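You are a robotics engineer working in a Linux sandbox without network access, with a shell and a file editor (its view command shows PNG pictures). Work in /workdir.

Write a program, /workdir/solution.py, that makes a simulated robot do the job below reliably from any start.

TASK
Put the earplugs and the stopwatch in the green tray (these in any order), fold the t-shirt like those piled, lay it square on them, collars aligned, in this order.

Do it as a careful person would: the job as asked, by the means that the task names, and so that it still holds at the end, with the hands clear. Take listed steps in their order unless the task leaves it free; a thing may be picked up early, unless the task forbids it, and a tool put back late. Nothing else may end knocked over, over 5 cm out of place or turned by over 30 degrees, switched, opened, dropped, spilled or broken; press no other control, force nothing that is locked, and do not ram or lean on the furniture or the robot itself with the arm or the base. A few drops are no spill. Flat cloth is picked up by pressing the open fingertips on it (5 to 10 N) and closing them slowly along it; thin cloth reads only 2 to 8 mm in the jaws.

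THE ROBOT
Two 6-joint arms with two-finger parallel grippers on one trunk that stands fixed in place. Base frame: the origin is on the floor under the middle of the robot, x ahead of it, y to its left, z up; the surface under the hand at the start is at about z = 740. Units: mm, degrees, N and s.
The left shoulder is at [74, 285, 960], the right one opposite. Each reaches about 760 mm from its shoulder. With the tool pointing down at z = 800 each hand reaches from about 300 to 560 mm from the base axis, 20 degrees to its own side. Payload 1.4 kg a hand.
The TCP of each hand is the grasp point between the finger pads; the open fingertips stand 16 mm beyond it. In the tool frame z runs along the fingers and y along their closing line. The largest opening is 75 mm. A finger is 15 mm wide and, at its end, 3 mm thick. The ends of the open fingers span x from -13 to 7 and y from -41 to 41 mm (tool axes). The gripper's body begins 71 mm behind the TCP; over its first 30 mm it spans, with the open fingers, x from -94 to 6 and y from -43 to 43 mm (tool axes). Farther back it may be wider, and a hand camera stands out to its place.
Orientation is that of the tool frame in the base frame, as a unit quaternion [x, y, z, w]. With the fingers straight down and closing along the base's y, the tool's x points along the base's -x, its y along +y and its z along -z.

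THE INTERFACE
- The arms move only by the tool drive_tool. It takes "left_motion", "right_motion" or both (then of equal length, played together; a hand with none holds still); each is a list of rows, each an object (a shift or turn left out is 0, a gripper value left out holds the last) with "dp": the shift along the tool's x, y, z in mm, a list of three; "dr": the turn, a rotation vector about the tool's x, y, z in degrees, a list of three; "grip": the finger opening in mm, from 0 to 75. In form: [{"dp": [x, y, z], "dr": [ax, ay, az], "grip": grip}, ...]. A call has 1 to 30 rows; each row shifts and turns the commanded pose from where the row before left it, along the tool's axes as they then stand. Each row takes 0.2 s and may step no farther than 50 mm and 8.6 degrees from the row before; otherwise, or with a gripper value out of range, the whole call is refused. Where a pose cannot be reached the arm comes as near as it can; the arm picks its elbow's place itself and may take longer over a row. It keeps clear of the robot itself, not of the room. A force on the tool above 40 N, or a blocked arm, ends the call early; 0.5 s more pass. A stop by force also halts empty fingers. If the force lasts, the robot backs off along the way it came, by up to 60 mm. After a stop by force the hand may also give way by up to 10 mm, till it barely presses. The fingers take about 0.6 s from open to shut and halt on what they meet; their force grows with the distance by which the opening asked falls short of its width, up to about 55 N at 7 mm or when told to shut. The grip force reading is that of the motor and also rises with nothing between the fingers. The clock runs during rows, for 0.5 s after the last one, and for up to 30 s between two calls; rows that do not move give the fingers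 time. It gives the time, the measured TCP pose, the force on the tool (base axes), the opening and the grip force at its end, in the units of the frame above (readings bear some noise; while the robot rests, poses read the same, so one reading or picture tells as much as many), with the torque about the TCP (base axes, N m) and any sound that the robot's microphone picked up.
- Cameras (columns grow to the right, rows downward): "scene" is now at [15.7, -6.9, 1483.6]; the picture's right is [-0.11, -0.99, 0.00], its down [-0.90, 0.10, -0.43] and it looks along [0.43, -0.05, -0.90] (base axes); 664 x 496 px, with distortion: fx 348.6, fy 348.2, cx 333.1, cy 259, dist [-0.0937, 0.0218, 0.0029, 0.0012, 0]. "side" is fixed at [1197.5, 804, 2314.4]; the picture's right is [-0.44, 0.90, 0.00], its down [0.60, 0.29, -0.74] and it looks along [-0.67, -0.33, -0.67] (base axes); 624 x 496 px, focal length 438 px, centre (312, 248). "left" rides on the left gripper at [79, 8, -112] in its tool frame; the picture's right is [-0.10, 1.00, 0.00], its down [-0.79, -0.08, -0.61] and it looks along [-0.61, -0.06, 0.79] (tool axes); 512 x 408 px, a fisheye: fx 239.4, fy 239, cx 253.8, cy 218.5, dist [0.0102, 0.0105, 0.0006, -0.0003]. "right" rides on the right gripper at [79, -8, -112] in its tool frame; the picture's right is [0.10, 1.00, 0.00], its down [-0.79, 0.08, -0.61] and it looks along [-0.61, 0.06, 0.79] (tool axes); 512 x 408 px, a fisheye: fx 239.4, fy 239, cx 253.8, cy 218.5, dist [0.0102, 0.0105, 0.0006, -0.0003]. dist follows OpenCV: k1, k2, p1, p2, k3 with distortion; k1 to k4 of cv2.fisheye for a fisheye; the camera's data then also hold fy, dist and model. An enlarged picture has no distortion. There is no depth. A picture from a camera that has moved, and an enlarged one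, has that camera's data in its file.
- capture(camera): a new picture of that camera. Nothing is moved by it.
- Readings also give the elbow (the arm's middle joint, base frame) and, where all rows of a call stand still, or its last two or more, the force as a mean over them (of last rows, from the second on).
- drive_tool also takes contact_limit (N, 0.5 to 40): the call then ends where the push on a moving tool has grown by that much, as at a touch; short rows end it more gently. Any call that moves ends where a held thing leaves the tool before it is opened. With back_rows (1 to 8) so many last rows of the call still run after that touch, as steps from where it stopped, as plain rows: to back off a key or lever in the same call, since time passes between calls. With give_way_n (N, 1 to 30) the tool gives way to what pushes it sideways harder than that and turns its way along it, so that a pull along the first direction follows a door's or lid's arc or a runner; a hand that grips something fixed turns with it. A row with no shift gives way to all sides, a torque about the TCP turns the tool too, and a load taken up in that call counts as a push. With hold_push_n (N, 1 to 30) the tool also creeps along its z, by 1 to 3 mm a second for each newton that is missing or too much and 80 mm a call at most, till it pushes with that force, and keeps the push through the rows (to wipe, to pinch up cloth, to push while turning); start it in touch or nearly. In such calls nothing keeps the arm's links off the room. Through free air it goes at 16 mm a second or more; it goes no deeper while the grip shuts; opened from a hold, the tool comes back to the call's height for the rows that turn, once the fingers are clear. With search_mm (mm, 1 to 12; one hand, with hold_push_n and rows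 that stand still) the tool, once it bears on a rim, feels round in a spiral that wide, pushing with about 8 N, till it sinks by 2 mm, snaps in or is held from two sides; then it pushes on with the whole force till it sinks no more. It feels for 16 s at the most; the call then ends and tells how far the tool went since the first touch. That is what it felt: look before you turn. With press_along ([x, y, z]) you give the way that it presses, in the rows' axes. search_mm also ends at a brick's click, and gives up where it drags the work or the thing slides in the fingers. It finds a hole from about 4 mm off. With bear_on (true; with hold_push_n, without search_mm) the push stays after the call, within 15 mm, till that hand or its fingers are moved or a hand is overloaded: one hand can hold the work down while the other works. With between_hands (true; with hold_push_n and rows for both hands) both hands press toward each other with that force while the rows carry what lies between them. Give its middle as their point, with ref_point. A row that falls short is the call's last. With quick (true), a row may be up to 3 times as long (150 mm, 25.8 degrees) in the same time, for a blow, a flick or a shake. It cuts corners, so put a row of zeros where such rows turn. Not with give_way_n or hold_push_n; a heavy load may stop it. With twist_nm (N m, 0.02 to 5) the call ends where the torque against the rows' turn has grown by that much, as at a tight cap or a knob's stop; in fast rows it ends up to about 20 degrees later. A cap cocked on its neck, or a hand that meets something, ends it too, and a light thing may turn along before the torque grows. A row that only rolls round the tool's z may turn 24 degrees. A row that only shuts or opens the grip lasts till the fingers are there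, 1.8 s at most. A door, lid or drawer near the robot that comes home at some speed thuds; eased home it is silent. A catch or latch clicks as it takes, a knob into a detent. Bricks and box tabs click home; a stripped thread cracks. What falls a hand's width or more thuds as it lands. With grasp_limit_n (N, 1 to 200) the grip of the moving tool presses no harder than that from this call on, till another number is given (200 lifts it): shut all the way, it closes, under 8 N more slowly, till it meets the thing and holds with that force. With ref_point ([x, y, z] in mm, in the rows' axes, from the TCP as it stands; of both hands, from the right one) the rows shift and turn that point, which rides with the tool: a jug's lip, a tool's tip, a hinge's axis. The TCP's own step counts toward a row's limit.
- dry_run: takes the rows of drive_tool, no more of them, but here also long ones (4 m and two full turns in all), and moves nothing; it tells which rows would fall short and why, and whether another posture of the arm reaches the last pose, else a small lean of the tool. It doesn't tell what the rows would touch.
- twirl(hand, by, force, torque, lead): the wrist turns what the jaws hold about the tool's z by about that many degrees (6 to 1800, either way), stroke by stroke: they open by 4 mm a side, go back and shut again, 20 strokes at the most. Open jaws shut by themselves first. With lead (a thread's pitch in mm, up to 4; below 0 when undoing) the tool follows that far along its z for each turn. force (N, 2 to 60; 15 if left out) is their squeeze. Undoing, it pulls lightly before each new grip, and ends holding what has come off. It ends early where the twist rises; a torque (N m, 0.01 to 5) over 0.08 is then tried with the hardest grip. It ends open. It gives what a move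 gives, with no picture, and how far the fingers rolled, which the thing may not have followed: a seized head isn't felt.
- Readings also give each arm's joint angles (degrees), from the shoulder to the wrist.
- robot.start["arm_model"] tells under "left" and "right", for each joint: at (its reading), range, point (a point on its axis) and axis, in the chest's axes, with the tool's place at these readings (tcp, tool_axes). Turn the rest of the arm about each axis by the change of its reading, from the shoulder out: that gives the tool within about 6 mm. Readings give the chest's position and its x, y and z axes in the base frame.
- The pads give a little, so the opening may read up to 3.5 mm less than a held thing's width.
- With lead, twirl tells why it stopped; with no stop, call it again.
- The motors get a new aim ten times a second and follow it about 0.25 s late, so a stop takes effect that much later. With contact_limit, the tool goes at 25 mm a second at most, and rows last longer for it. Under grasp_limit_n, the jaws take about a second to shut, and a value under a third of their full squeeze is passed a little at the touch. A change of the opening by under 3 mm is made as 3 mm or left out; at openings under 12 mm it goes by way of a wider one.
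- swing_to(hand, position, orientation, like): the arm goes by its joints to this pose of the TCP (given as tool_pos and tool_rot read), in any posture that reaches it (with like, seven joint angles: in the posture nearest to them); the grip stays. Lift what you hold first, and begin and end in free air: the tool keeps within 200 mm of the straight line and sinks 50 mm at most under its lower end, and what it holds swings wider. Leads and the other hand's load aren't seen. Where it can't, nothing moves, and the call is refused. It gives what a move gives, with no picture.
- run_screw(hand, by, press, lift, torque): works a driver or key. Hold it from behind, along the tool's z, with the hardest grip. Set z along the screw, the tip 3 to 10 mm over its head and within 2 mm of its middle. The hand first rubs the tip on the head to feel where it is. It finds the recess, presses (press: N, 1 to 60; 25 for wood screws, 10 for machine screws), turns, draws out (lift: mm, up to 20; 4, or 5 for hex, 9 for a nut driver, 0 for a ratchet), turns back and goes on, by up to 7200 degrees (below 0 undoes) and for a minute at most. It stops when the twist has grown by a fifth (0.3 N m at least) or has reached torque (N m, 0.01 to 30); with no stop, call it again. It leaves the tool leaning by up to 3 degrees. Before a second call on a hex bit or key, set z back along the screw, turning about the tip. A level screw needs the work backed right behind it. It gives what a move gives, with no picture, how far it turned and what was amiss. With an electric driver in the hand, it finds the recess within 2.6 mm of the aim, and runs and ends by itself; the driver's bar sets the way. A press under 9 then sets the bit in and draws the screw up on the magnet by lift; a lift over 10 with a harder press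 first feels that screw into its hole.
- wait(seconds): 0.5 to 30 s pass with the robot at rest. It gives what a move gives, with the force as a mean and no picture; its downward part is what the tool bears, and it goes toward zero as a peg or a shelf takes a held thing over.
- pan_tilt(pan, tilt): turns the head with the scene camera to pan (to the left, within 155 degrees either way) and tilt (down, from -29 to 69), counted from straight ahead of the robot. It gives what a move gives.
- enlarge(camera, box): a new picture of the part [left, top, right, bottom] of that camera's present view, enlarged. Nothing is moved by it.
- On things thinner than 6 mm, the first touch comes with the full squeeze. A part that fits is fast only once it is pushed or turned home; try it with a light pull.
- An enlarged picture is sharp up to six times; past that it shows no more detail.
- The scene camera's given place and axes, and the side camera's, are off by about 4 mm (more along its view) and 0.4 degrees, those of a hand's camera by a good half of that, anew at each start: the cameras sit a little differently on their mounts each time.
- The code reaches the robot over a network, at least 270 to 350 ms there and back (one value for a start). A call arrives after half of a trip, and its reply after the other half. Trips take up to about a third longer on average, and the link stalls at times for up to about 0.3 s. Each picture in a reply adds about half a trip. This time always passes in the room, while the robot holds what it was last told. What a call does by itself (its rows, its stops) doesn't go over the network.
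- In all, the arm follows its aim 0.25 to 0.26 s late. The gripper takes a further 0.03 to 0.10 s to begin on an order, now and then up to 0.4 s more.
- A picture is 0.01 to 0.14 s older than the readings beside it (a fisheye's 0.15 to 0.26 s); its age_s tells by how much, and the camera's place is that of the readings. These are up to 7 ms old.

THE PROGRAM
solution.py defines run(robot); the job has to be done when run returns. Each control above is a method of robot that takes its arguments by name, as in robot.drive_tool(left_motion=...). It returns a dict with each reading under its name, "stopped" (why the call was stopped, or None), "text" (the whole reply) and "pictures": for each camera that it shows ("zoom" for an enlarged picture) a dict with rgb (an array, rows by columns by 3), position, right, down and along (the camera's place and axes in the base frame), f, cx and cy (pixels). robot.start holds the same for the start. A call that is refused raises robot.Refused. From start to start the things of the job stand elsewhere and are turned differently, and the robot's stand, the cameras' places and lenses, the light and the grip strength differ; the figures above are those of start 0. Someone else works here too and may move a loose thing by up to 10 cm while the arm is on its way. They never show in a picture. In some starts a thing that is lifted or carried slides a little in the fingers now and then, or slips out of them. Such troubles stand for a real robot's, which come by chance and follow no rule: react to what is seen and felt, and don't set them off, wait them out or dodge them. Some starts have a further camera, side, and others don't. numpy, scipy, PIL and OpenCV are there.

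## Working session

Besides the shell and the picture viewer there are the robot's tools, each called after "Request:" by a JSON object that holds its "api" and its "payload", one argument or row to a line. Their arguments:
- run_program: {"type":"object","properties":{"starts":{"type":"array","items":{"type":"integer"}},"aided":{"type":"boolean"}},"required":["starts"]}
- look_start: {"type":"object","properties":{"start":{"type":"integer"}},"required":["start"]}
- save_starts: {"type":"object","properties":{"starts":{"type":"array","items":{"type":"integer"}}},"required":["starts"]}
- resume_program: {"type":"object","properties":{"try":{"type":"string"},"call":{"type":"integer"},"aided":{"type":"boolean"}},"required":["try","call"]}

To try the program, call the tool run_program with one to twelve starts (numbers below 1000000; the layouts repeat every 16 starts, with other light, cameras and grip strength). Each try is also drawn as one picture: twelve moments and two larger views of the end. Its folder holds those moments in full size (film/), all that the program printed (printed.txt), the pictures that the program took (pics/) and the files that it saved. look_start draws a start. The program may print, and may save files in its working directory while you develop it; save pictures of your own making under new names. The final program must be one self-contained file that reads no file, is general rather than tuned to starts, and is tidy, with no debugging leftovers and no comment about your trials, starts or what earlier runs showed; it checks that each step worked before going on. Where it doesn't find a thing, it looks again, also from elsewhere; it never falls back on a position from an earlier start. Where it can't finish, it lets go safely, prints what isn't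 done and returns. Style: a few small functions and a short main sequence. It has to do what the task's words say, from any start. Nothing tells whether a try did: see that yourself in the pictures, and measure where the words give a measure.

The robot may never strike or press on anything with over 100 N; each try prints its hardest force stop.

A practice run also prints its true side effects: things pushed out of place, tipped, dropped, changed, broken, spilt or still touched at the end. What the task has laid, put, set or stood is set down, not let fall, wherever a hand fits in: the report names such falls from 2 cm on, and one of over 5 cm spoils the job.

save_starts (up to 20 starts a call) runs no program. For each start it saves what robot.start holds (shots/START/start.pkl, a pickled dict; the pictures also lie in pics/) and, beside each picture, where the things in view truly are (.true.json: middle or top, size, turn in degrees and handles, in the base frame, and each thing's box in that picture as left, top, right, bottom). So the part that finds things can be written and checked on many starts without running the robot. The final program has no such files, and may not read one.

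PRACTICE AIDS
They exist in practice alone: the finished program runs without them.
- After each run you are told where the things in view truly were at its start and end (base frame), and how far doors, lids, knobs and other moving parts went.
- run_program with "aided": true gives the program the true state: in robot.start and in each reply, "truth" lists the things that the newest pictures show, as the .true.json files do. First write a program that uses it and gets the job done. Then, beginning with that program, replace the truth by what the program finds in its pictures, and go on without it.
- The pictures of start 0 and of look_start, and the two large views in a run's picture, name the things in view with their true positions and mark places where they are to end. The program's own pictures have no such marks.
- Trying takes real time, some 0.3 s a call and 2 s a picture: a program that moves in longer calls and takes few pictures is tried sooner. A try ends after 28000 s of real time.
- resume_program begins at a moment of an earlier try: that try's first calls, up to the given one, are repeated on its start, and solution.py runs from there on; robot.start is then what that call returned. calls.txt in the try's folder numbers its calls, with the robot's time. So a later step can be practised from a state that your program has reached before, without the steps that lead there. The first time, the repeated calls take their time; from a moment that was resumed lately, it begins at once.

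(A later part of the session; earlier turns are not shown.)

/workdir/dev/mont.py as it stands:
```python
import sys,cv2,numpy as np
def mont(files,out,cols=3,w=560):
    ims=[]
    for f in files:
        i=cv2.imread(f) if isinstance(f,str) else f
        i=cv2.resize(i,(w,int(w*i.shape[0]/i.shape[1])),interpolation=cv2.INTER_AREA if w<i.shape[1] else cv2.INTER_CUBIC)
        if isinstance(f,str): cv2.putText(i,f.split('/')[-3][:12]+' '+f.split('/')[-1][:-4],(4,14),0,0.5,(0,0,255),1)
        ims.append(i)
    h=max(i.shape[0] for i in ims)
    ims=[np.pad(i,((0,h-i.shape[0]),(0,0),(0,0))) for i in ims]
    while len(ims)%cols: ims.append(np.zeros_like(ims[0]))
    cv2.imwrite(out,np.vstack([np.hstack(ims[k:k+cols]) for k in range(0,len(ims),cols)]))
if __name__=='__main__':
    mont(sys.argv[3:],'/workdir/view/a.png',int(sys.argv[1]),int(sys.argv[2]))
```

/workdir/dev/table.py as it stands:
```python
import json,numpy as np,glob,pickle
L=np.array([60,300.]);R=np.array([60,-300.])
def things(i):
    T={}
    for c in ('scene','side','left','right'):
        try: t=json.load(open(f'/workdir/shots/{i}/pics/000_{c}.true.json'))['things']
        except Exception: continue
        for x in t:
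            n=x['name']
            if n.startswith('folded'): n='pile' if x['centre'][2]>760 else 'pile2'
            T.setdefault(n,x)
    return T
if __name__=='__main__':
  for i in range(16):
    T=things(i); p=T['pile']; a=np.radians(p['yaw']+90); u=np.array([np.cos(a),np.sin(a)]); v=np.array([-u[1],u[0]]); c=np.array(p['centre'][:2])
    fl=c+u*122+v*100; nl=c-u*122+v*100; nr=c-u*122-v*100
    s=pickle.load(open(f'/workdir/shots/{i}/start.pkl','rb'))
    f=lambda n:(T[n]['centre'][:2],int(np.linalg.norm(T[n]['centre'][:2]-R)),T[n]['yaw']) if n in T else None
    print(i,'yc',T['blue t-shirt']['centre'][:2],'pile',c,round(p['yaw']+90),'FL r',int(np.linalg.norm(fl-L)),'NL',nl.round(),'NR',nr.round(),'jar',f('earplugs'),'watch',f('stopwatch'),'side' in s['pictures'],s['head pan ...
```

Request:
{"api": "run_program", "payload": {
  "starts": [0,2,13,14,4,7,12,5,9,15,3,6],
  "aided": true
}}

```text
start 0: the program ran to its end; ended at 145 s after 68 calls; force stops 0; side effects: tee pile is still touched; lab tee is still touched; picture: runs/008_start0/film.png
truly, at the start (base frame, mm): earplugs middle [576.0, -532.0, 762.0], turned -110.0 degrees; odds tray top [505.0, 320.0, 744.0], turned 0.0 degrees; stopwatch middle [500.0, -392.0, 750.0], turned 13.0 degrees; blue t-shirt middle [444.0, -70.0, 742.0], its own corners (two of the hem, then the upper outer ends) [[191.0, -261.0, 742.0], [178.0, 103.0, 742.0], [561.0, 209.0, 743.0], [580.0, -340.0, 743.0]], the middle of its top edge [668.0, -62.0, 742.0], 100% lying open; folded blue t-shirt middle [303.0, -453.0, 771.0], turned -89.0 degrees; folded blue t-shirt middle [312.0, -460.0, 750.0], turned -91.0 degrees; green tray middle [505.0, 320.0, 757.0], turned 0.0 degrees
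truly, at the end (base frame, mm): earplugs middle [576.0, -532.0, 762.0], turned -110.0 degrees; odds tray top [505.0, 320.0, 744.0], turned 0.0 degrees; stopwatch middle [500.0, -392.0, 750.0], turned 13.0 degrees; blue t-shirt middle [344.0, -462.0, 789.0], its own corners (two of the hem, then the upper outer ends) [[292.0, -350.0, 742.0], [340.0, -560.0, 768.0], [367.0, -517.0, 803.0], [488.0, -295.0, 741.0]], the middle of its top edge [432.0, -501.0, 756.0], 32% lying open; folded blue t-shirt middle [298.0, -454.0, 770.0], turned -87.0 degrees; folded blue t-shirt middle [311.0, -459.0, 750.0], turned -89.0 degrees
l y30 l12 t30 e -3 2 1 low 0 1 6 at 5 0 0 F 8 | gap 4.4
end ('y-17 l34 t-31', -3, 3, 1, 4.1)
edge 430.0 48.0 1.8 5
STOP low None ["right hand out of reach, approached as far as the arm can: row 2 (row 2: the arm would meet the robot's body; short by 10.0 mm and 0.0 degrees)"]
STOP press None ["right hand out of reach, approached as far as the arm can: row 1 (row 1: the arm would meet the robot's body; short by 19.0 mm and 1.0 degrees)"]
l y2 l34 t2 e -4 6 1 low 6 -2 17 at 6 -4 10 F 3 | r y174 l2 t174 e 8 -14 2 low 6 3 21 at 6 4 21 F 1 | gap 3.7 3.2
pull 184 end ('y-3 l56 t-24', -2, -9, 11, 3.5) ('y154 l16 t-135', -4, -2, -5, 3.2)
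strip 169 -1.2 -1.5 44 28 len 488
REG 0.33 l y-91 l40 t-91 e -1 6 0 low -6 0 5 at -7 1 1 F 21 | r y-91 l20 t89 e 4 -6 -2 low -6 1 1 at -3 2 -4 F 12 | gap 0.0 5.3
over ('y-76 l83 t-75', -6, -3, -41, 0.0) ('y-95 l19 t10', -7, 2, -8, 5.1)
STOP lay None ["left hand out of reach, approached as far as the arm can: row 18 (row 18: the arm would meet the robot's body; short by 5.0 mm and 1.0 degrees)"]
end ('y-118 l68 t-114', -3, -7, 12, 0.0) ('y-89 l19 t93', -3, -1, 0, 5.1)
STOP away None ['left hand out of reach, approached as far as the arm can: row 1 (row 1: the arm is stretched; short by 0.0 mm and 6.0 degrees)']

start 2: the program ran to its end; ended at 107 s after 51 calls; force stops 0; side effects: lab tee on the floor; picture: runs/008_start2/film.png
truly, at the start (base frame, mm): earplugs middle [679.0, -493.0, 762.0], turned -138.0 degrees; odds tray top [505.0, 320.0, 744.0], turned 0.0 degrees; stopwatch middle [545.0, -482.0, 750.0], turned -63.0 degrees; blue t-shirt middle [444.0, -70.0, 742.0], its own corners (two of the hem, then the upper outer ends) [[191.0, -261.0, 742.0], [178.0, 103.0, 742.0], [561.0, 209.0, 743.0], [580.0, -340.0, 743.0]], the middle of its top edge [668.0, -62.0, 742.0], 100% lying open; folded blue t-shirt middle [316.0, -426.0, 771.0], turned -98.0 degrees; folded blue t-shirt middle [325.0, -442.0, 750.0], turned -101.0 degrees
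truly, at the end (base frame, mm): earplugs middle [679.0, -493.0, 762.0], turned -138.0 degrees; odds tray top [505.0, 320.0, 744.0], turned 0.0 degrees; stopwatch middle [545.0, -482.0, 750.0], turned -63.0 degrees; blue t-shirt middle [105.0, -148.0, 72.0], its own corners (two of the hem, then the upper outer ends) [[115.0, -125.0, 49.0], [166.0, 10.0, 63.0], [97.0, -170.0, 65.0], [20.0, -244.0, 12.0]], the middle of its top edge [-31.0, -237.0, 49.0], 22% lying open; folded blue t-shirt middle [316.0, -426.0, 771.0], turned -98.0 degrees; folded blue t-shirt middle [325.0, -442.0, 750.0], turned -101.0 degrees; green tray middle [505.0, 320.0, 757.0], turned 0.0 degrees
l y30 l12 t30 e -1 3 5 low -4 0 6 at 0 -1 0 F 10 | gap 3.1
end ('y-14 l32 t-27', -4, 5, -4, 3.1)
edge 417.0 47.0 -1.1 5
STOP press None ["right hand out of reach, approached as far as the arm can: row 4 (row 4: the arm would meet the robot's body; short by 12.0 mm and 2.0 degrees)"]
l y-5 l34 t-5 e -4 0 9 low 0 -2 10 at 4 -2 3 F 11 | r y171 l6 t171 e 3 -3 5 low 1 0 11 at 1 1 8 F 9 | gap 4.1 4.1
pull 190 end ('y-6 l53 t-32', -6, -3, -4, 3.7) ('y144 l23 t158', 1, 17, -7, 3.7)
STOP away stopped in row 2 (left hand): the arm was blocked; the commanded pose is now the measured one ["ht hand out of reach, approached as far as the arm can: row 1 (row 1: the arm can't take that pose from this posture; short by 0.0 mm and 4.0 degrees)"]
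strip 92 -13.3 17.0 19 69 len 302
travel 12 REG None REG None STOP hover None ['right hand out of reach, approached as far as the arm can: row 4 (row 4: the arm would meet the other arm; short by 6.0 mm and 3.0 degrees)']
STOP low stopped in row 1 (left hand): the arm was blocked (forearm on the other arm); the commanded pose is now the measured one ['left hand out of reach, approached as far as the arm can: row 1 (row 1: the arm would meet the other arm; short by 14.0 mm and 1.0 degrees)', 'right hand out of reach, approached as far as the arm can: row 1 (row 1: the arm would meet the other arm; short by 8.0 mm and 4.0 degrees)']
STOP press stopped in row 2 (left hand): the arm was blocked (forearm on the other arm); the commanded pose is now the measured one []
l y-76 l16 t104 e 0 0 0 low 5 0 44 at 6 -1 43 F 0 | r y-88 l20 t92 e 0 0 0 low -15 3 32 at -16 3 30 F 0 | gap 0.0 0.0
over ('y-75 l76 t-65', 0, 3, -8, 0.0) ('y-104 l22 t17', 4, -7, -5, 0.0)
end ('y-97 l44 t-98', -2, 1, 1, 0.0) ('y-98 l21 t83', 2, 3, -3, 0.0)

start 13: the program ran to its end; ended at 154 s after 69 calls; force stops 0; side effects: none; picture: runs/008_start13/film.png
truly, at the start (base frame, mm): earplugs middle [772.0, -371.0, 762.0], turned 26.0 degrees; odds tray top [505.0, 320.0, 744.0], turned 0.0 degrees; stopwatch middle [550.0, -468.0, 750.0], turned -4.0 degrees; blue t-shirt middle [444.0, -70.0, 742.0], its own corners (two of the hem, then the upper outer ends) [[191.0, -261.0, 742.0], [178.0, 103.0, 742.0], [561.0, 209.0, 743.0], [580.0, -340.0, 743.0]], the middle of its top edge [668.0, -62.0, 742.0], 100% lying open; folded blue t-shirt middle [327.0, -453.0, 771.0], turned -91.0 degrees; folded blue t-shirt middle [336.0, -462.0, 750.0], turned -94.0 degrees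; green tray middle [505.0, 320.0, 757.0], turned 0.0 degrees
truly, at the end (base frame, mm): earplugs middle [772.0, -371.0, 762.0], turned 26.0 degrees; odds tray top [505.0, 320.0, 744.0], turned 0.0 degrees; stopwatch middle [550.0, -468.0, 750.0], turned -4.0 degrees; blue t-shirt middle [313.0, -448.0, 801.0], its own corners (two of the hem, then the upper outer ends) [[365.0, -395.0, 783.0], [327.0, -568.0, 754.0], [367.0, -476.0, 802.0], [368.0, -457.0, 786.0]], the middle of its top edge [390.0, -448.0, 783.0], 27% lying open; folded blue t-shirt middle [327.0, -453.0, 771.0], turned -91.0 degrees; folded blue t-shirt middle [336.0, -462.0, 750.0], turned -94.0 degrees; green tray middle [505.0, 320.0, 757.0], turned 0.0 degrees; plug-on coil middle [162.0, -1010.0, 753.0], turned -90.0 degrees
l y30 l12 t30 e -5 -4 3 low 3 -2 10 at 1 0 0 F 11 | gap 4.0
end ('y-16 l34 t-28', -2, 3, 1, 3.6)
edge 419.0 34.0 2.8 2
l y-1 l32 t-1 e -5 0 2 low 2 -3 11 at 0 -2 2 F 10 | r y151 l28 t151 e -1 -5 -2 low 5 3 10 at 3 2 2 F 11 | gap 5.2 4.0
pull 203 end ('y-10 l51 t-21', -6, -5, 5, 4.8) ('y123 l37 t114', 4, -1, -3, 4.0)
strip 189 4.8 5.1 2 18 len 486
l y-85 l40 t-85 e -1 1 3 low 4 -2 15 at 2 -4 4 F 11 | r y-85 l20 t95 e 5 -5 2 low 4 -1 12 at 1 1 -2 F 9 | gap 4.0 4.4
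over ('y-78 l83 t-77', -8, -1, -5, 3.6) ('y-97 l21 t18', -9, 9, -5, 4.0)
end ('y-98 l56 t-98', 4, -8, 20, 3.6) ('y-92 l21 t87', 5, 6, 3, 4.0)

start 14: the program ran to its end; ended at 113 s after 51 calls; force stops 0; side effects: none; picture: runs/008_start14/film.png
truly, at the start (base frame, mm): earplugs middle [535.0, -560.0, 762.0], turned 6.0 degrees; odds tray top [505.0, 320.0, 744.0], turned 0.0 degrees; stopwatch middle [537.0, -395.0, 750.0], turned -138.0 degrees; blue t-shirt middle [444.0, -70.0, 742.0], its own corners (two of the hem, then the upper outer ends) [[191.0, -261.0, 742.0], [178.0, 103.0, 742.0], [561.0, 209.0, 743.0], [580.0, -340.0, 743.0]], the middle of its top edge [668.0, -62.0, 742.0], 100% lying open; folded blue t-shirt middle [300.0, -392.0, 771.0], turned -90.0 degrees; folded blue t-shirt middle [309.0, -401.0, 750.0], turned -93.0 degrees; green tray middle [505.0, 320.0, 757.0], turned 0.0 degrees
truly, at the end (base frame, mm): earplugs middle [535.0, -560.0, 762.0], turned 6.0 degrees; odds tray top [505.0, 320.0, 744.0], turned 0.0 degrees; stopwatch middle [537.0, -395.0, 750.0], turned -138.0 degrees; blue t-shirt middle [391.0, -374.0, 782.0], its own corners (two of the hem, then the upper outer ends) [[308.0, -441.0, 786.0], [416.0, -269.0, 742.0], [490.0, -349.0, 751.0], [397.0, -456.0, 782.0]], the middle of its top edge [546.0, -361.0, 792.0], 30% lying open; folded blue t-shirt middle [296.0, -393.0, 771.0], turned -90.0 degrees; folded blue t-shirt middle [307.0, -401.0, 750.0], turned -92.0 degrees; green tray middle [505.0, 320.0, 757.0], turned 0.0 degrees
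l y31 l12 t31 e -6 5 2 low 3 0 10 at 2 -1 1 F 10 | gap 4.2
end ('y-19 l33 t-32', 1, -2, 6, 4.2)
edge 418.0 50.0 -1.9 5
STOP low None ["right hand out of reach, approached as far as the arm can: row 2 (row 2: the arm would meet the robot's body; short by 6.0 mm and 0.0 degrees)"]
STOP press None ["right hand out of reach, approached as far as the arm can: row 1 (row 1: the arm would meet the robot's body; short by 15.0 mm and 1.0 degrees)"]
l y-6 l34 t-6 e -6 3 -2 low 0 -2 13 at 3 -1 7 F 2 | r y174 l8 t174 e 2 -15 4 low 1 1 16 at 1 1 16 F 2 | gap 0.0 1.9
pull 176 end ('y-9 l59 t-31', 4, -2, 2, 0.0) ('y149 l27 t-170', -11, -7, -8, 1.9)
strip 202 24.6 -0.3 94 17 len 419
l y-78 l40 t-78 e -1 6 -4 low 6 -5 8 at 5 -8 4 F 19 | r y-78 l14 t102 e 2 -1 -4 low -5 -3 -3 at -1 5 -7 F 18 | gap 0.0 2.7
over ('y-77 l76 t-73', -5, -2, -39, 0.0) ('y-96 l17 t17', -2, -1, -12, 2.7)
end ('y-112 l57 t-120', -7, -6, 0, 0.0) ('y-90 l13 t92', -1, -2, -5, 2.7)

start 4: the program ran to its end; ended at 152 s after 69 calls; force stops 1, the hardest at 45 N; side effects: lab tee is still touched; picture: runs/008_start4/film.png
truly, at the start (base frame, mm): earplugs middle [573.0, -492.0, 762.0], turned 88.0 degrees; odds tray top [505.0, 370.0, 744.0], turned 0.0 degrees; stopwatch middle [549.0, -407.0, 750.0], turned 6.0 degrees; blue t-shirt middle [444.0, -20.0, 742.0], its own corners (two of the hem, then the upper outer ends) [[191.0, -211.0, 742.0], [178.0, 153.0, 742.0], [561.0, 259.0, 743.0], [580.0, -290.0, 743.0]], the middle of its top edge [668.0, -12.0, 742.0], 100% lying open; folded blue t-shirt middle [306.0, -377.0, 771.0], turned -85.0 degrees; folded blue t-shirt middle [320.0, -381.0, 750.0], turned -87.0 degrees
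truly, at the end (base frame, mm): earplugs middle [573.0, -492.0, 762.0], turned 88.0 degrees; odds tray top [505.0, 370.0, 744.0], turned 0.0 degrees; stopwatch middle [549.0, -407.0, 750.0], turned 6.0 degrees; blue t-shirt middle [276.0, -377.0, 791.0], its own corners (two of the hem, then the upper outer ends) [[371.0, -292.0, 783.0], [370.0, -492.0, 759.0], [325.0, -409.0, 790.0], [395.0, -342.0, 782.0]], the middle of its top edge [397.0, -364.0, 784.0], 31% lying open; folded blue t-shirt middle [306.0, -377.0, 771.0], turned -85.0 degrees; folded blue t-shirt middle [320.0, -381.0, 750.0], turned -87.0 degrees; plug-on coil middle [162.0, -960.0, 753.0], turned -90.0 degrees; green tray middle [505.0, 370.0, 757.0], turned 0.0 degrees; plug-on coil middle [162.0, -1015.0, 753.0], turned -82.0 degrees
l y30 l10 t30 e 1 -2 5 low 3 0 8 at 2 0 2 F 11 | gap 4.2
end ('y-15 l25 t-32', -5, 2, -2, 4.1)
edge 425.0 95.0 -1.7 4
STOP press stopped in row 3 (right hand): the force on the tool passed its limit at 45 N (the readings are from after the stop); the commanded pose is now the measured one []
l y-6 l30 t-6 e -1 1 6 low 0 0 11 at 3 -2 8 F 2 | r y178 l2 t-2 e 4 15 6 low -6 10 45 at 15 10 5 F 3 | gap 2.7 1.9
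pull 188 end ('y-13 l45 t-23', -6, -1, 6, 2.6) ('y142 l24 t144', -4, -8, 0, 1.9)
strip 185 2.3 2.0 2 4 len 486
l y-88 l40 t-88 e 9 -4 7 low 3 -3 14 at 6 -7 10 F 14 | r y-88 l20 t92 e 10 1 1 low -4 -2 1 at -1 1 -2 F 16 | gap 6.6 6.5
over ('y-78 l65 t-73', -10, -7, 3, 6.1) ('y-92 l21 t33', 4, 1, -8, 6.1)
STOP lay None ["left hand out of reach, approached as far as the arm can: row 17 (row 17: the arm would meet the robot's body; short by 12.0 mm and 3.0 degrees)"]
end ('y-11 l37 t-88', 10, -13, 27, 3.9) ('y-86 l23 t99', -7, 9, 12, 4.6)
apart 37

start 7: the program crashed; ended at 60 s after 31 calls; force stops 0; side effects: lab tee is still touched; picture: runs/008_start7/film.png
truly, at the start (base frame, mm): earplugs middle [561.0, -399.0, 762.0], turned 136.0 degrees; odds tray top [505.0, 370.0, 744.0], turned 0.0 degrees; stopwatch middle [697.0, -322.0, 750.0], turned 90.0 degrees; blue t-shirt middle [444.0, -20.0, 742.0], its own corners (two of the hem, then the upper outer ends) [[191.0, -211.0, 742.0], [178.0, 153.0, 742.0], [561.0, 259.0, 743.0], [580.0, -290.0, 743.0]], the middle of its top edge [668.0, -12.0, 742.0], 100% lying open; folded blue t-shirt middle [303.0, -379.0, 771.0], turned -80.0 degrees; folded blue t-shirt middle [316.0, -377.0, 750.0], turned -82.0 degrees
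truly, at the end (base frame, mm): earplugs middle [561.0, -399.0, 762.0], turned 136.0 degrees; odds tray top [505.0, 370.0, 744.0], turned 0.0 degrees; stopwatch middle [697.0, -322.0, 750.0], turned 90.0 degrees; blue t-shirt middle [448.0, -4.0, 744.0], its own corners (two of the hem, then the upper outer ends) [[216.0, -187.0, 742.0], [187.0, 86.0, 747.0], [559.0, -16.0, 753.0], [613.0, -222.0, 742.0]], the middle of its top edge [659.0, 65.0, 742.0], 79% lying open; green tray middle [505.0, 370.0, 757.0], turned 0.0 degrees
l y30 l12 t30 e -1 3 8 low 3 0 11 at 5 0 3 F 10 | gap 4.4
end ('y-16 l28 t-28', -3, 1, 2, 4.1)
edge 423.0 90.0 -0.5 5
STOP press None ["right hand out of reach, approached as far as the arm can: row 4 (row 4: the arm would meet the robot's body; short by 6.0 mm and 1.0 degrees)"]
l y-5 l32 t-5 e -2 2 8 low 0 1 7 at 5 -2 3 F 11 | r y171 l16 t171 e 3 -13 2 low 0 0 11 at 1 5 5 F 10 | gap 4.1 4.4
pull 198 STOP page None ["right hand out of reach, approached as far as the arm can: row 3 (row 3: the arm would meet the robot's body; short by 6.0 mm and 1.0 degrees)"]
end ('y-5 l33 t-11', -8, 249, -5, 4.1) ('y167 l20 t159', 0, 222, -5, 4.1)
STOP away None ["right hand out of reach, approached as far as the arm can: row 3 (row 3: the arm would meet the robot's body; short by 15.0 mm and 1.0 degrees)"]
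strip 296 -12.8 -10.9 36 134 len 226
Traceback (most recent call last):
  File "solution.py", line 572, in run
    lay(robot, a, look(robot, pic), pile, *last)
    ~~~^^^^^^^^^^^^^^^^^^^^^^^^^^^^^^^^^^^^^^^^^
  File "solution.py", line 507, in lay
    spots = {h: rim(mask, u, s * v, along.max() - 254) - s * v * inset for h, s in sides.items()}
                ~~~^^^^^^^^^^^^^^^^^^^^^^^^^^^^^^^^^^^
  File "solution.py", line 403, in rim
    return at_z(u * along + v * (pts[np.abs(pts @ u[:2] - along) < 8] @ v[:2]).max())
                                ~~~~~~~~~~~~~~~~~~~~~~~~~~~~~~~~~~~~~~~~~~~~~~~~~~^^
ValueError: zero-size array to reduction operation maximum which has no identity

start 12: the program ran to its end; ended at 121 s after 51 calls; force stops 0; side effects: none; picture: runs/008_start12/film.png
truly, at the start (base frame, mm): earplugs middle [708.0, -354.0, 762.0], turned -62.0 degrees; odds tray top [505.0, 370.0, 744.0], turned 0.0 degrees; stopwatch middle [534.0, -364.0, 750.0], turned -90.0 degrees; blue t-shirt middle [444.0, -20.0, 742.0], its own corners (two of the hem, then the upper outer ends) [[191.0, -211.0, 742.0], [178.0, 153.0, 742.0], [561.0, 259.0, 743.0], [580.0, -290.0, 743.0]], the middle of its top edge [668.0, -12.0, 742.0], 100% lying open; folded blue t-shirt middle [297.0, -413.0, 771.0], turned -94.0 degrees; folded blue t-shirt middle [306.0, -425.0, 750.0], turned -96.0 degrees; green tray middle [505.0, 370.0, 757.0], turned 0.0 degrees
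truly, at the end (base frame, mm): earplugs middle [708.0, -354.0, 762.0], turned -62.0 degrees; odds tray top [505.0, 370.0, 744.0], turned 0.0 degrees; stopwatch middle [534.0, -364.0, 750.0], turned -90.0 degrees; blue t-shirt middle [309.0, -405.0, 794.0], its own corners (two of the hem, then the upper outer ends) [[422.0, -314.0, 759.0], [319.0, -533.0, 745.0], [352.0, -453.0, 797.0], [439.0, -319.0, 750.0]], the middle of its top edge [420.0, -427.0, 785.0], 32% lying open; folded blue t-shirt middle [297.0, -413.0, 771.0], turned -94.0 degrees; folded blue t-shirt middle [306.0, -425.0, 750.0], turned -96.0 degrees; green tray middle [505.0, 370.0, 757.0], turned 0.0 degrees; plug-on coil middle [162.0, -960.0, 753.0], turned -90.0 degrees
l y30 l10 t30 e 2 3 2 low 6 -2 11 at 4 -1 0 F 12 | gap 4.4
end ('y-11 l24 t-32', -7, 3, -4, 4.1)
edge 425.0 108.0 0.4 5
l y0 l26 t0 e -4 6 2 low 0 0 10 at 6 -4 3 F 10 | r y176 l4 t-4 e 3 -4 4 low 2 5 12 at 3 6 6 F 10 | gap 4.4 4.4
pull 176 end ('y-7 l45 t-23', 0, -5, 7, 4.1) ('y156 l9 t-157', 0, -3, -1, 3.7)
strip 185 2.5 4.2 13 12 len 489
REG 0.35 l y-87 l40 t-87 e 0 9 -5 low 2 -2 13 at 1 -2 0 F 10 | r y-87 l20 t93 e 7 3 -10 low 4 1 10 at -4 -3 -9 F 5 | gap 4.8 6.3
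over ('y-73 l86 t-71', -11, -3, -12, 2.6) ('y-100 l23 t16', -6, 0, -4, 4.4)
end ('y-111 l56 t-114', 11, -9, 15, 2.6) ('y-95 l20 t85', 2, 3, -1, 4.4)

start 5: the program ran to its end; ended at 150 s after 69 calls; force stops 0; side effects: none; picture: runs/008_start5/film.png
truly, at the start (base frame, mm): earplugs middle [577.0, -360.0, 762.0], turned -34.0 degrees; odds tray top [555.0, 370.0, 744.0], turned 0.0 degrees; stopwatch middle [571.0, -466.0, 750.0], turned -107.0 degrees; blue t-shirt middle [494.0, -20.0, 742.0], its own corners (two of the hem, then the upper outer ends) [[241.0, -211.0, 742.0], [228.0, 153.0, 742.0], [611.0, 259.0, 743.0], [630.0, -290.0, 743.0]], the middle of its top edge [718.0, -12.0, 742.0], 100% lying open; folded blue t-shirt middle [360.0, -378.0, 771.0], turned -95.0 degrees; folded blue t-shirt middle [369.0, -391.0, 750.0], turned -98.0 degrees
truly, at the end (base frame, mm): earplugs middle [577.0, -360.0, 762.0], turned -34.0 degrees; odds tray top [555.0, 370.0, 744.0], turned 0.0 degrees; stopwatch middle [571.0, -466.0, 750.0], turned -107.0 degrees; blue t-shirt middle [349.0, -384.0, 788.0], its own corners (two of the hem, then the upper outer ends) [[408.0, -503.0, 742.0], [439.0, -310.0, 783.0], [353.0, -393.0, 796.0], [356.0, -517.0, 741.0]], the middle of its top edge [470.0, -344.0, 796.0], 35% lying open; folded blue t-shirt middle [360.0, -378.0, 771.0], turned -95.0 degrees; folded blue t-shirt middle [369.0, -391.0, 750.0], turned -98.0 degrees; green tray middle [555.0, 370.0, 757.0], turned 0.0 degrees
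l y30 l26 t30 e -4 -7 17 low 5 1 11 at 5 -3 5 F 13 | gap 4.0
end ('y-16 l39 t-22', 1, -1, 8, 3.8)
edge 476.0 90.0 -2.2 4
REG 0.42 l y-6 l42 t-6 e -1 -4 2 low 3 3 12 at -8 -1 -14 F 7 | r y174 l6 t-6 e 4 -12 -1 low 1 1 11 at 0 2 5 F 16 | gap 3.8 4.8
pull 197 STOP page None ['left hand out of reach, approached as far as the arm can: row 15 (row 15: the arm would meet the other arm; short by 4.0 mm and 0.0 degrees)']
end ('y-7 l44 t-17', 9, 317, 78, 3.8) ('y171 l23 t61', 15, 319, 90, 4.4)
strip 276 5.7 -9.0 30 41 len 500
l y-92 l40 t-92 e 1 7 7 low 8 0 13 at 9 -3 8 F 12 | r y-84 l26 t96 e 8 -7 7 low -4 -3 5 at 0 0 1 F 9 | gap 5.0 2.7
over ('y-75 l76 t-70', 5, -7, -3, 4.6) ('y-101 l28 t26', -18, -13, 17, 2.7)
end ('y-93 l40 t-90', 23, -9, 14, 4.6) ('y-88 l25 t93', -17, -11, 23, 2.7)

start 9: the program ran to its end; ended at 151 s after 69 calls; force stops 0; side effects: none; picture: runs/008_start9/film.png
truly, at the start (base frame, mm): earplugs middle [708.0, -242.0, 762.0], turned -101.0 degrees; odds tray top [505.0, 470.0, 744.0], turned 0.0 degrees; stopwatch middle [533.0, -452.0, 750.0], turned 119.0 degrees; blue t-shirt middle [444.0, 80.0, 742.0], its own corners (two of the hem, then the upper outer ends) [[191.0, -111.0, 742.0], [178.0, 253.0, 742.0], [561.0, 359.0, 743.0], [580.0, -190.0, 743.0]], the middle of its top edge [668.0, 88.0, 742.0], 100% lying open; folded blue t-shirt middle [307.0, -261.0, 771.0], turned -84.0 degrees; folded blue t-shirt middle [321.0, -264.0, 750.0], turned -87.0 degrees; plug-on coil middle [162.0, -860.0, 753.0], turned -90.0 degrees
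truly, at the end (base frame, mm): earplugs middle [708.0, -242.0, 762.0], turned -101.0 degrees; odds tray top [505.0, 470.0, 744.0], turned 0.0 degrees; stopwatch middle [533.0, -452.0, 750.0], turned 119.0 degrees; blue t-shirt middle [293.0, -238.0, 791.0], its own corners (two of the hem, then the upper outer ends) [[364.0, -140.0, 746.0], [401.0, -326.0, 789.0], [350.0, -245.0, 797.0], [383.0, -145.0, 761.0]], the middle of its top edge [425.0, -259.0, 780.0], 32% lying open; plug-on coil middle [162.0, -860.0, 753.0], turned -90.0 degrees; green tray middle [505.0, 470.0, 757.0], turned 0.0 degrees; plug-on coil middle [162.0, -915.0, 753.0], turned -82.0 degrees; folded blue t-shirt middle [303.0, -267.0, 771.0], turned -85.0 degrees; folded blue t-shirt middle [319.0, -268.0, 750.0], turned -87.0 degrees; plug-on coil middle [162.0, -973.0, 753.0], turned -96.0 degrees
l y30 l6 t30 e -7 -1 6 low 3 0 10 at 3 1 3 F 10 | gap 4.4
end ('y-13 l19 t-30', 3, -4, 6, 4.2)
edge 413.0 176.0 1.4 4
l y1 l22 t1 e 0 -9 10 low 4 -2 14 at 0 -1 1 F 11 | r y-35 l14 t145 e 1 -21 -4 low 5 4 15 at 1 0 -3 F 10 | gap 4.6 3.8
pull 112 end ('y-3 l42 t-22', 0, -4, 6, 4.2) ('y-35 l14 t145', 1, -2, -2, 3.6)
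strip 190 0.1 -2.9 3 6 len 480
REG 0.03 l y-91 l40 t-91 e -1 0 0 low 3 -2 12 at -1 3 -6 F 9 | r y-87 l4 t93 e 2 -7 -5 low 5 0 10 at 5 5 -1 F 7 | gap 2.1 6.9
over ('y-82 l51 t-77', -3, -2, 3, 2.1) ('y-83 l17 t32', -4, -2, -3, 6.7)
end ('y-84 l30 t-104', 8, 0, 5, 2.1) ('y-79 l17 t98', -1, 3, 0, 6.5)

start 15: the program ran to its end; ended at 110 s after 51 calls; force stops 0; side effects: none; picture: runs/008_start15/film.png
truly, at the start (base frame, mm): earplugs middle [689.0, -348.0, 762.0], turned 107.0 degrees; odds tray top [505.0, 470.0, 744.0], turned 0.0 degrees; stopwatch middle [464.0, -489.0, 750.0], turned 71.0 degrees; blue t-shirt middle [444.0, 80.0, 742.0], its own corners (two of the hem, then the upper outer ends) [[191.0, -111.0, 742.0], [178.0, 253.0, 742.0], [561.0, 359.0, 743.0], [580.0, -190.0, 743.0]], the middle of its top edge [668.0, 88.0, 742.0], 100% lying open; folded blue t-shirt middle [335.0, -284.0, 771.0], turned -107.0 degrees; folded blue t-shirt middle [341.0, -295.0, 750.0], turned -110.0 degrees; plug-on coil middle [162.0, -860.0, 753.0], turned -90.0 degrees; plug-on coil middle [162.0, -915.0, 753.0], turned -82.0 degrees
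truly, at the end (base frame, mm): earplugs middle [689.0, -348.0, 762.0], turned 107.0 degrees; odds tray top [505.0, 470.0, 744.0], turned 0.0 degrees; stopwatch middle [464.0, -489.0, 750.0], turned 71.0 degrees; blue t-shirt middle [334.0, -264.0, 788.0], its own corners (two of the hem, then the upper outer ends) [[428.0, -219.0, 783.0], [377.0, -387.0, 792.0], [356.0, -341.0, 787.0], [460.0, -281.0, 778.0]], the middle of its top edge [455.0, -310.0, 783.0], 35% lying open; plug-on coil middle [162.0, -860.0, 753.0], turned -90.0 degrees; green tray middle [505.0, 470.0, 757.0], turned 0.0 degrees; plug-on coil middle [162.0, -915.0, 753.0], turned -82.0 degrees; folded blue t-shirt middle [334.0, -284.0, 771.0], turned -107.0 degrees; folded blue t-shirt middle [341.0, -295.0, 750.0], turned -110.0 degrees; plug-on coil middle [162.0, -973.0, 753.0], turned -96.0 degrees
l y30 l10 t30 e 7 2 5 low 5 0 12 at 3 -1 1 F 11 | gap 3.5
end ('y-15 l12 t-11', -6, 1, -2, 3.5)
edge 420.0 194.0 -3.1 4
l y-3 l22 t-3 e -1 -3 7 low 0 0 11 at 1 0 2 F 12 | r y-47 l36 t133 e 0 -3 3 low 1 1 12 at 1 1 3 F 12 | gap 4.4 4.1
pull 89 end ('y-13 l42 t-24', -5, -4, 1, 2.3) ('y-43 l16 t132', -2, -2, -1, 3.9)
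strip 197 -2.0 -0.0 2 26 len 464
REG 0.33 l y-91 l40 t-91 e 5 -8 8 low 3 -1 12 at 4 -4 2 F 11 | r y-91 l4 t89 e 5 1 2 low 4 2 13 at 3 -1 0 F 9 | gap 7.4 6.4
over ('y-93 l67 t-85', -10, -2, -8, 6.7) ('y-109 l12 t1', -1, 2, -3, 6.0)
end ('y-107 l41 t-105', 7, -7, 3, 6.7) ('y-104 l7 t142', 1, 1, 0, 5.8)

start 3: the program ran to its end; ended at 115 s after 52 calls; force stops 0; side effects: none; picture: runs/008_start3/film.png
truly, at the start (base frame, mm): earplugs middle [624.0, -451.0, 762.0], turned -145.0 degrees; odds tray top [505.0, 470.0, 744.0], turned 0.0 degrees; stopwatch middle [536.0, -267.0, 750.0], turned 127.0 degrees; blue t-shirt middle [444.0, 80.0, 742.0], its own corners (two of the hem, then the upper outer ends) [[191.0, -111.0, 742.0], [178.0, 253.0, 742.0], [561.0, 359.0, 743.0], [580.0, -190.0, 743.0]], the middle of its top edge [668.0, 88.0, 742.0], 100% lying open; folded blue t-shirt middle [308.0, -247.0, 771.0], turned -92.0 degrees; folded blue t-shirt middle [317.0, -258.0, 750.0], turned -95.0 degrees; plug-on coil middle [162.0, -860.0, 753.0], turned -90.0 degrees
truly, at the end (base frame, mm): earplugs middle [624.0, -451.0, 762.0], turned -145.0 degrees; odds tray top [505.0, 470.0, 744.0], turned 0.0 degrees; stopwatch middle [536.0, -267.0, 750.0], turned 127.0 degrees; blue t-shirt middle [323.0, -238.0, 793.0], its own corners (two of the hem, then the upper outer ends) [[429.0, -239.0, 755.0], [389.0, -325.0, 781.0], [355.0, -265.0, 802.0], [455.0, -232.0, 760.0]], the middle of its top edge [435.0, -248.0, 769.0], 29% lying open; plug-on coil middle [162.0, -860.0, 753.0], turned -90.0 degrees; green tray middle [505.0, 470.0, 757.0], turned 0.0 degrees; plug-on coil middle [162.0, -915.0, 753.0], turned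 -82.0 degrees; folded blue t-shirt middle [308.0, -280.0, 750.0], turned -95.0 degrees; plug-on coil middle [162.0, -973.0, 753.0], turned -96.0 degrees; folded blue t-shirt middle [290.0, -238.0, 771.0], turned -104.0 degrees
l y30 l10 t30 e -3 -14 -2 low 5 -1 11 at 3 0 -2 F 11 | gap 3.9
end ('y-11 l15 t-26', -3, 0, -7, 3.5)
edge 420.0 197.0 -5.0 25
REG None l y-5 l26 t-5 e -6 -5 -5 low 5 0 13 at 4 0 1 F 10 | r y123 l46 t123 e 0 0 0 low 0 -1 8 at 1 2 4 F 9 | gap 3.9 2.0
pull 64 end ('y-18 l50 t-31', 3, -4, 10, 3.5) ('y118 l37 t120', 0, 3, 2, 2.0)
strip 159 -9.8 -2.1 91 21 len 473
REG 0.35 REG 0.34 l y-96 l40 t-96 e 3 -1 2 low 6 -4 15 at 6 -3 10 F 17 | r y-88 l4 t92 e 1 -5 -2 low 5 3 19 at 6 2 6 F 18 | gap 5.5 4.3
over ('y-88 l53 t-81', -6, -8, 2, 5.5) ('y-85 l14 t41', -3, 5, -5, 4.3)
end ('y-103 l45 t-110', 12, -16, 17, 5.5) ('y-78 l11 t106', 4, 5, 3, 4.3)

start 6: the program ran to its end; ended at 152 s after 69 calls; force stops 0; side effects: none; picture: runs/008_start6/film.png
truly, at the start (base frame, mm): earplugs middle [702.0, -249.0, 762.0], turned -159.0 degrees; odds tray top [505.0, 470.0, 744.0], turned 0.0 degrees; stopwatch middle [543.0, -313.0, 750.0], turned -127.0 degrees; blue t-shirt middle [444.0, 80.0, 742.0], its own corners (two of the hem, then the upper outer ends) [[191.0, -111.0, 742.0], [178.0, 253.0, 742.0], [561.0, 359.0, 743.0], [580.0, -190.0, 743.0]], the middle of its top edge [668.0, 88.0, 742.0], 100% lying open; folded blue t-shirt middle [312.0, -266.0, 771.0], turned -88.0 degrees; folded blue t-shirt middle [322.0, -273.0, 750.0], turned -90.0 degrees
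truly, at the end (base frame, mm): earplugs middle [702.0, -249.0, 762.0], turned -159.0 degrees; odds tray top [505.0, 470.0, 744.0], turned 0.0 degrees; stopwatch middle [543.0, -313.0, 750.0], turned -127.0 degrees; blue t-shirt middle [301.0, -257.0, 790.0], its own corners (two of the hem, then the upper outer ends) [[419.0, -201.0, 789.0], [392.0, -367.0, 780.0], [341.0, -302.0, 791.0], [403.0, -262.0, 788.0]], the middle of its top edge [421.0, -252.0, 783.0], 33% lying open; plug-on coil middle [162.0, -860.0, 753.0], turned -90.0 degrees; green tray middle [505.0, 470.0, 757.0], turned 0.0 degrees; plug-on coil middle [162.0, -915.0, 753.0], turned -82.0 degrees; folded blue t-shirt middle [312.0, -267.0, 771.0], turned -88.0 degrees; plug-on coil middle [162.0, -973.0, 753.0], turned -96.0 degrees; folded blue t-shirt middle [322.0, -273.0, 750.0], turned -90.0 degrees
l y30 l10 t30 e -1 3 5 low 6 0 13 at 3 0 2 F 14 | gap 4.2
end ('y-13 l15 t-23', -5, 0, -1, 4.2)
edge 418.0 190.0 -0.8 5
l y-1 l24 t-1 e -1 -3 7 low 3 0 11 at 3 -1 4 F 10 | r y-49 l34 t131 e 2 4 4 low 1 1 11 at -1 2 5 F 12 | gap 4.9 4.6
pull 108 end ('y-5 l42 t-23', -3, -3, 6, 4.2) ('y-49 l20 t148', 0, 0, 1, 2.7)
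strip 198 2.4 3.3 2 50 len 484
REG 0.56 l y-87 l40 t-87 e 4 1 5 low 4 -2 13 at 4 -4 5 F 12 | r y-87 l4 t93 e 7 -4 -2 low 4 0 11 at 0 1 -3 F 8 | gap 4.2 6.5
over ('y-86 l51 t-81', -5, -4, -3, 4.2) ('y-91 l14 t16', -2, 2, -3, 6.1)
end ('y-86 l31 t-112', 11, -8, 11, 3.8) ('y-88 l7 t96', 0, 4, -1, 6.1)
```

```bash
cd /workdir/dev; python3 tops.py 008 6 300 1 0 2 13 14 4 7 12 5 9 15 3 6; cp ../view/a.png ../view/b.png; python3 tops.py 008 6 300 3 0 2 13 14 4 7 12 5 9 15 3 6; cp ../view/a.png ../view/c.png; cd ../runs; F=""; for k in 3 2 1; do for s in 13 4 12 9 15 6; do F="$F $(ls $PWD/008_start$s/pics/*_zoom.png | tail -$k | head -1)"; done; done; python3 ../dev/mont.py 6 320 $F
```

```text
(no output)
```

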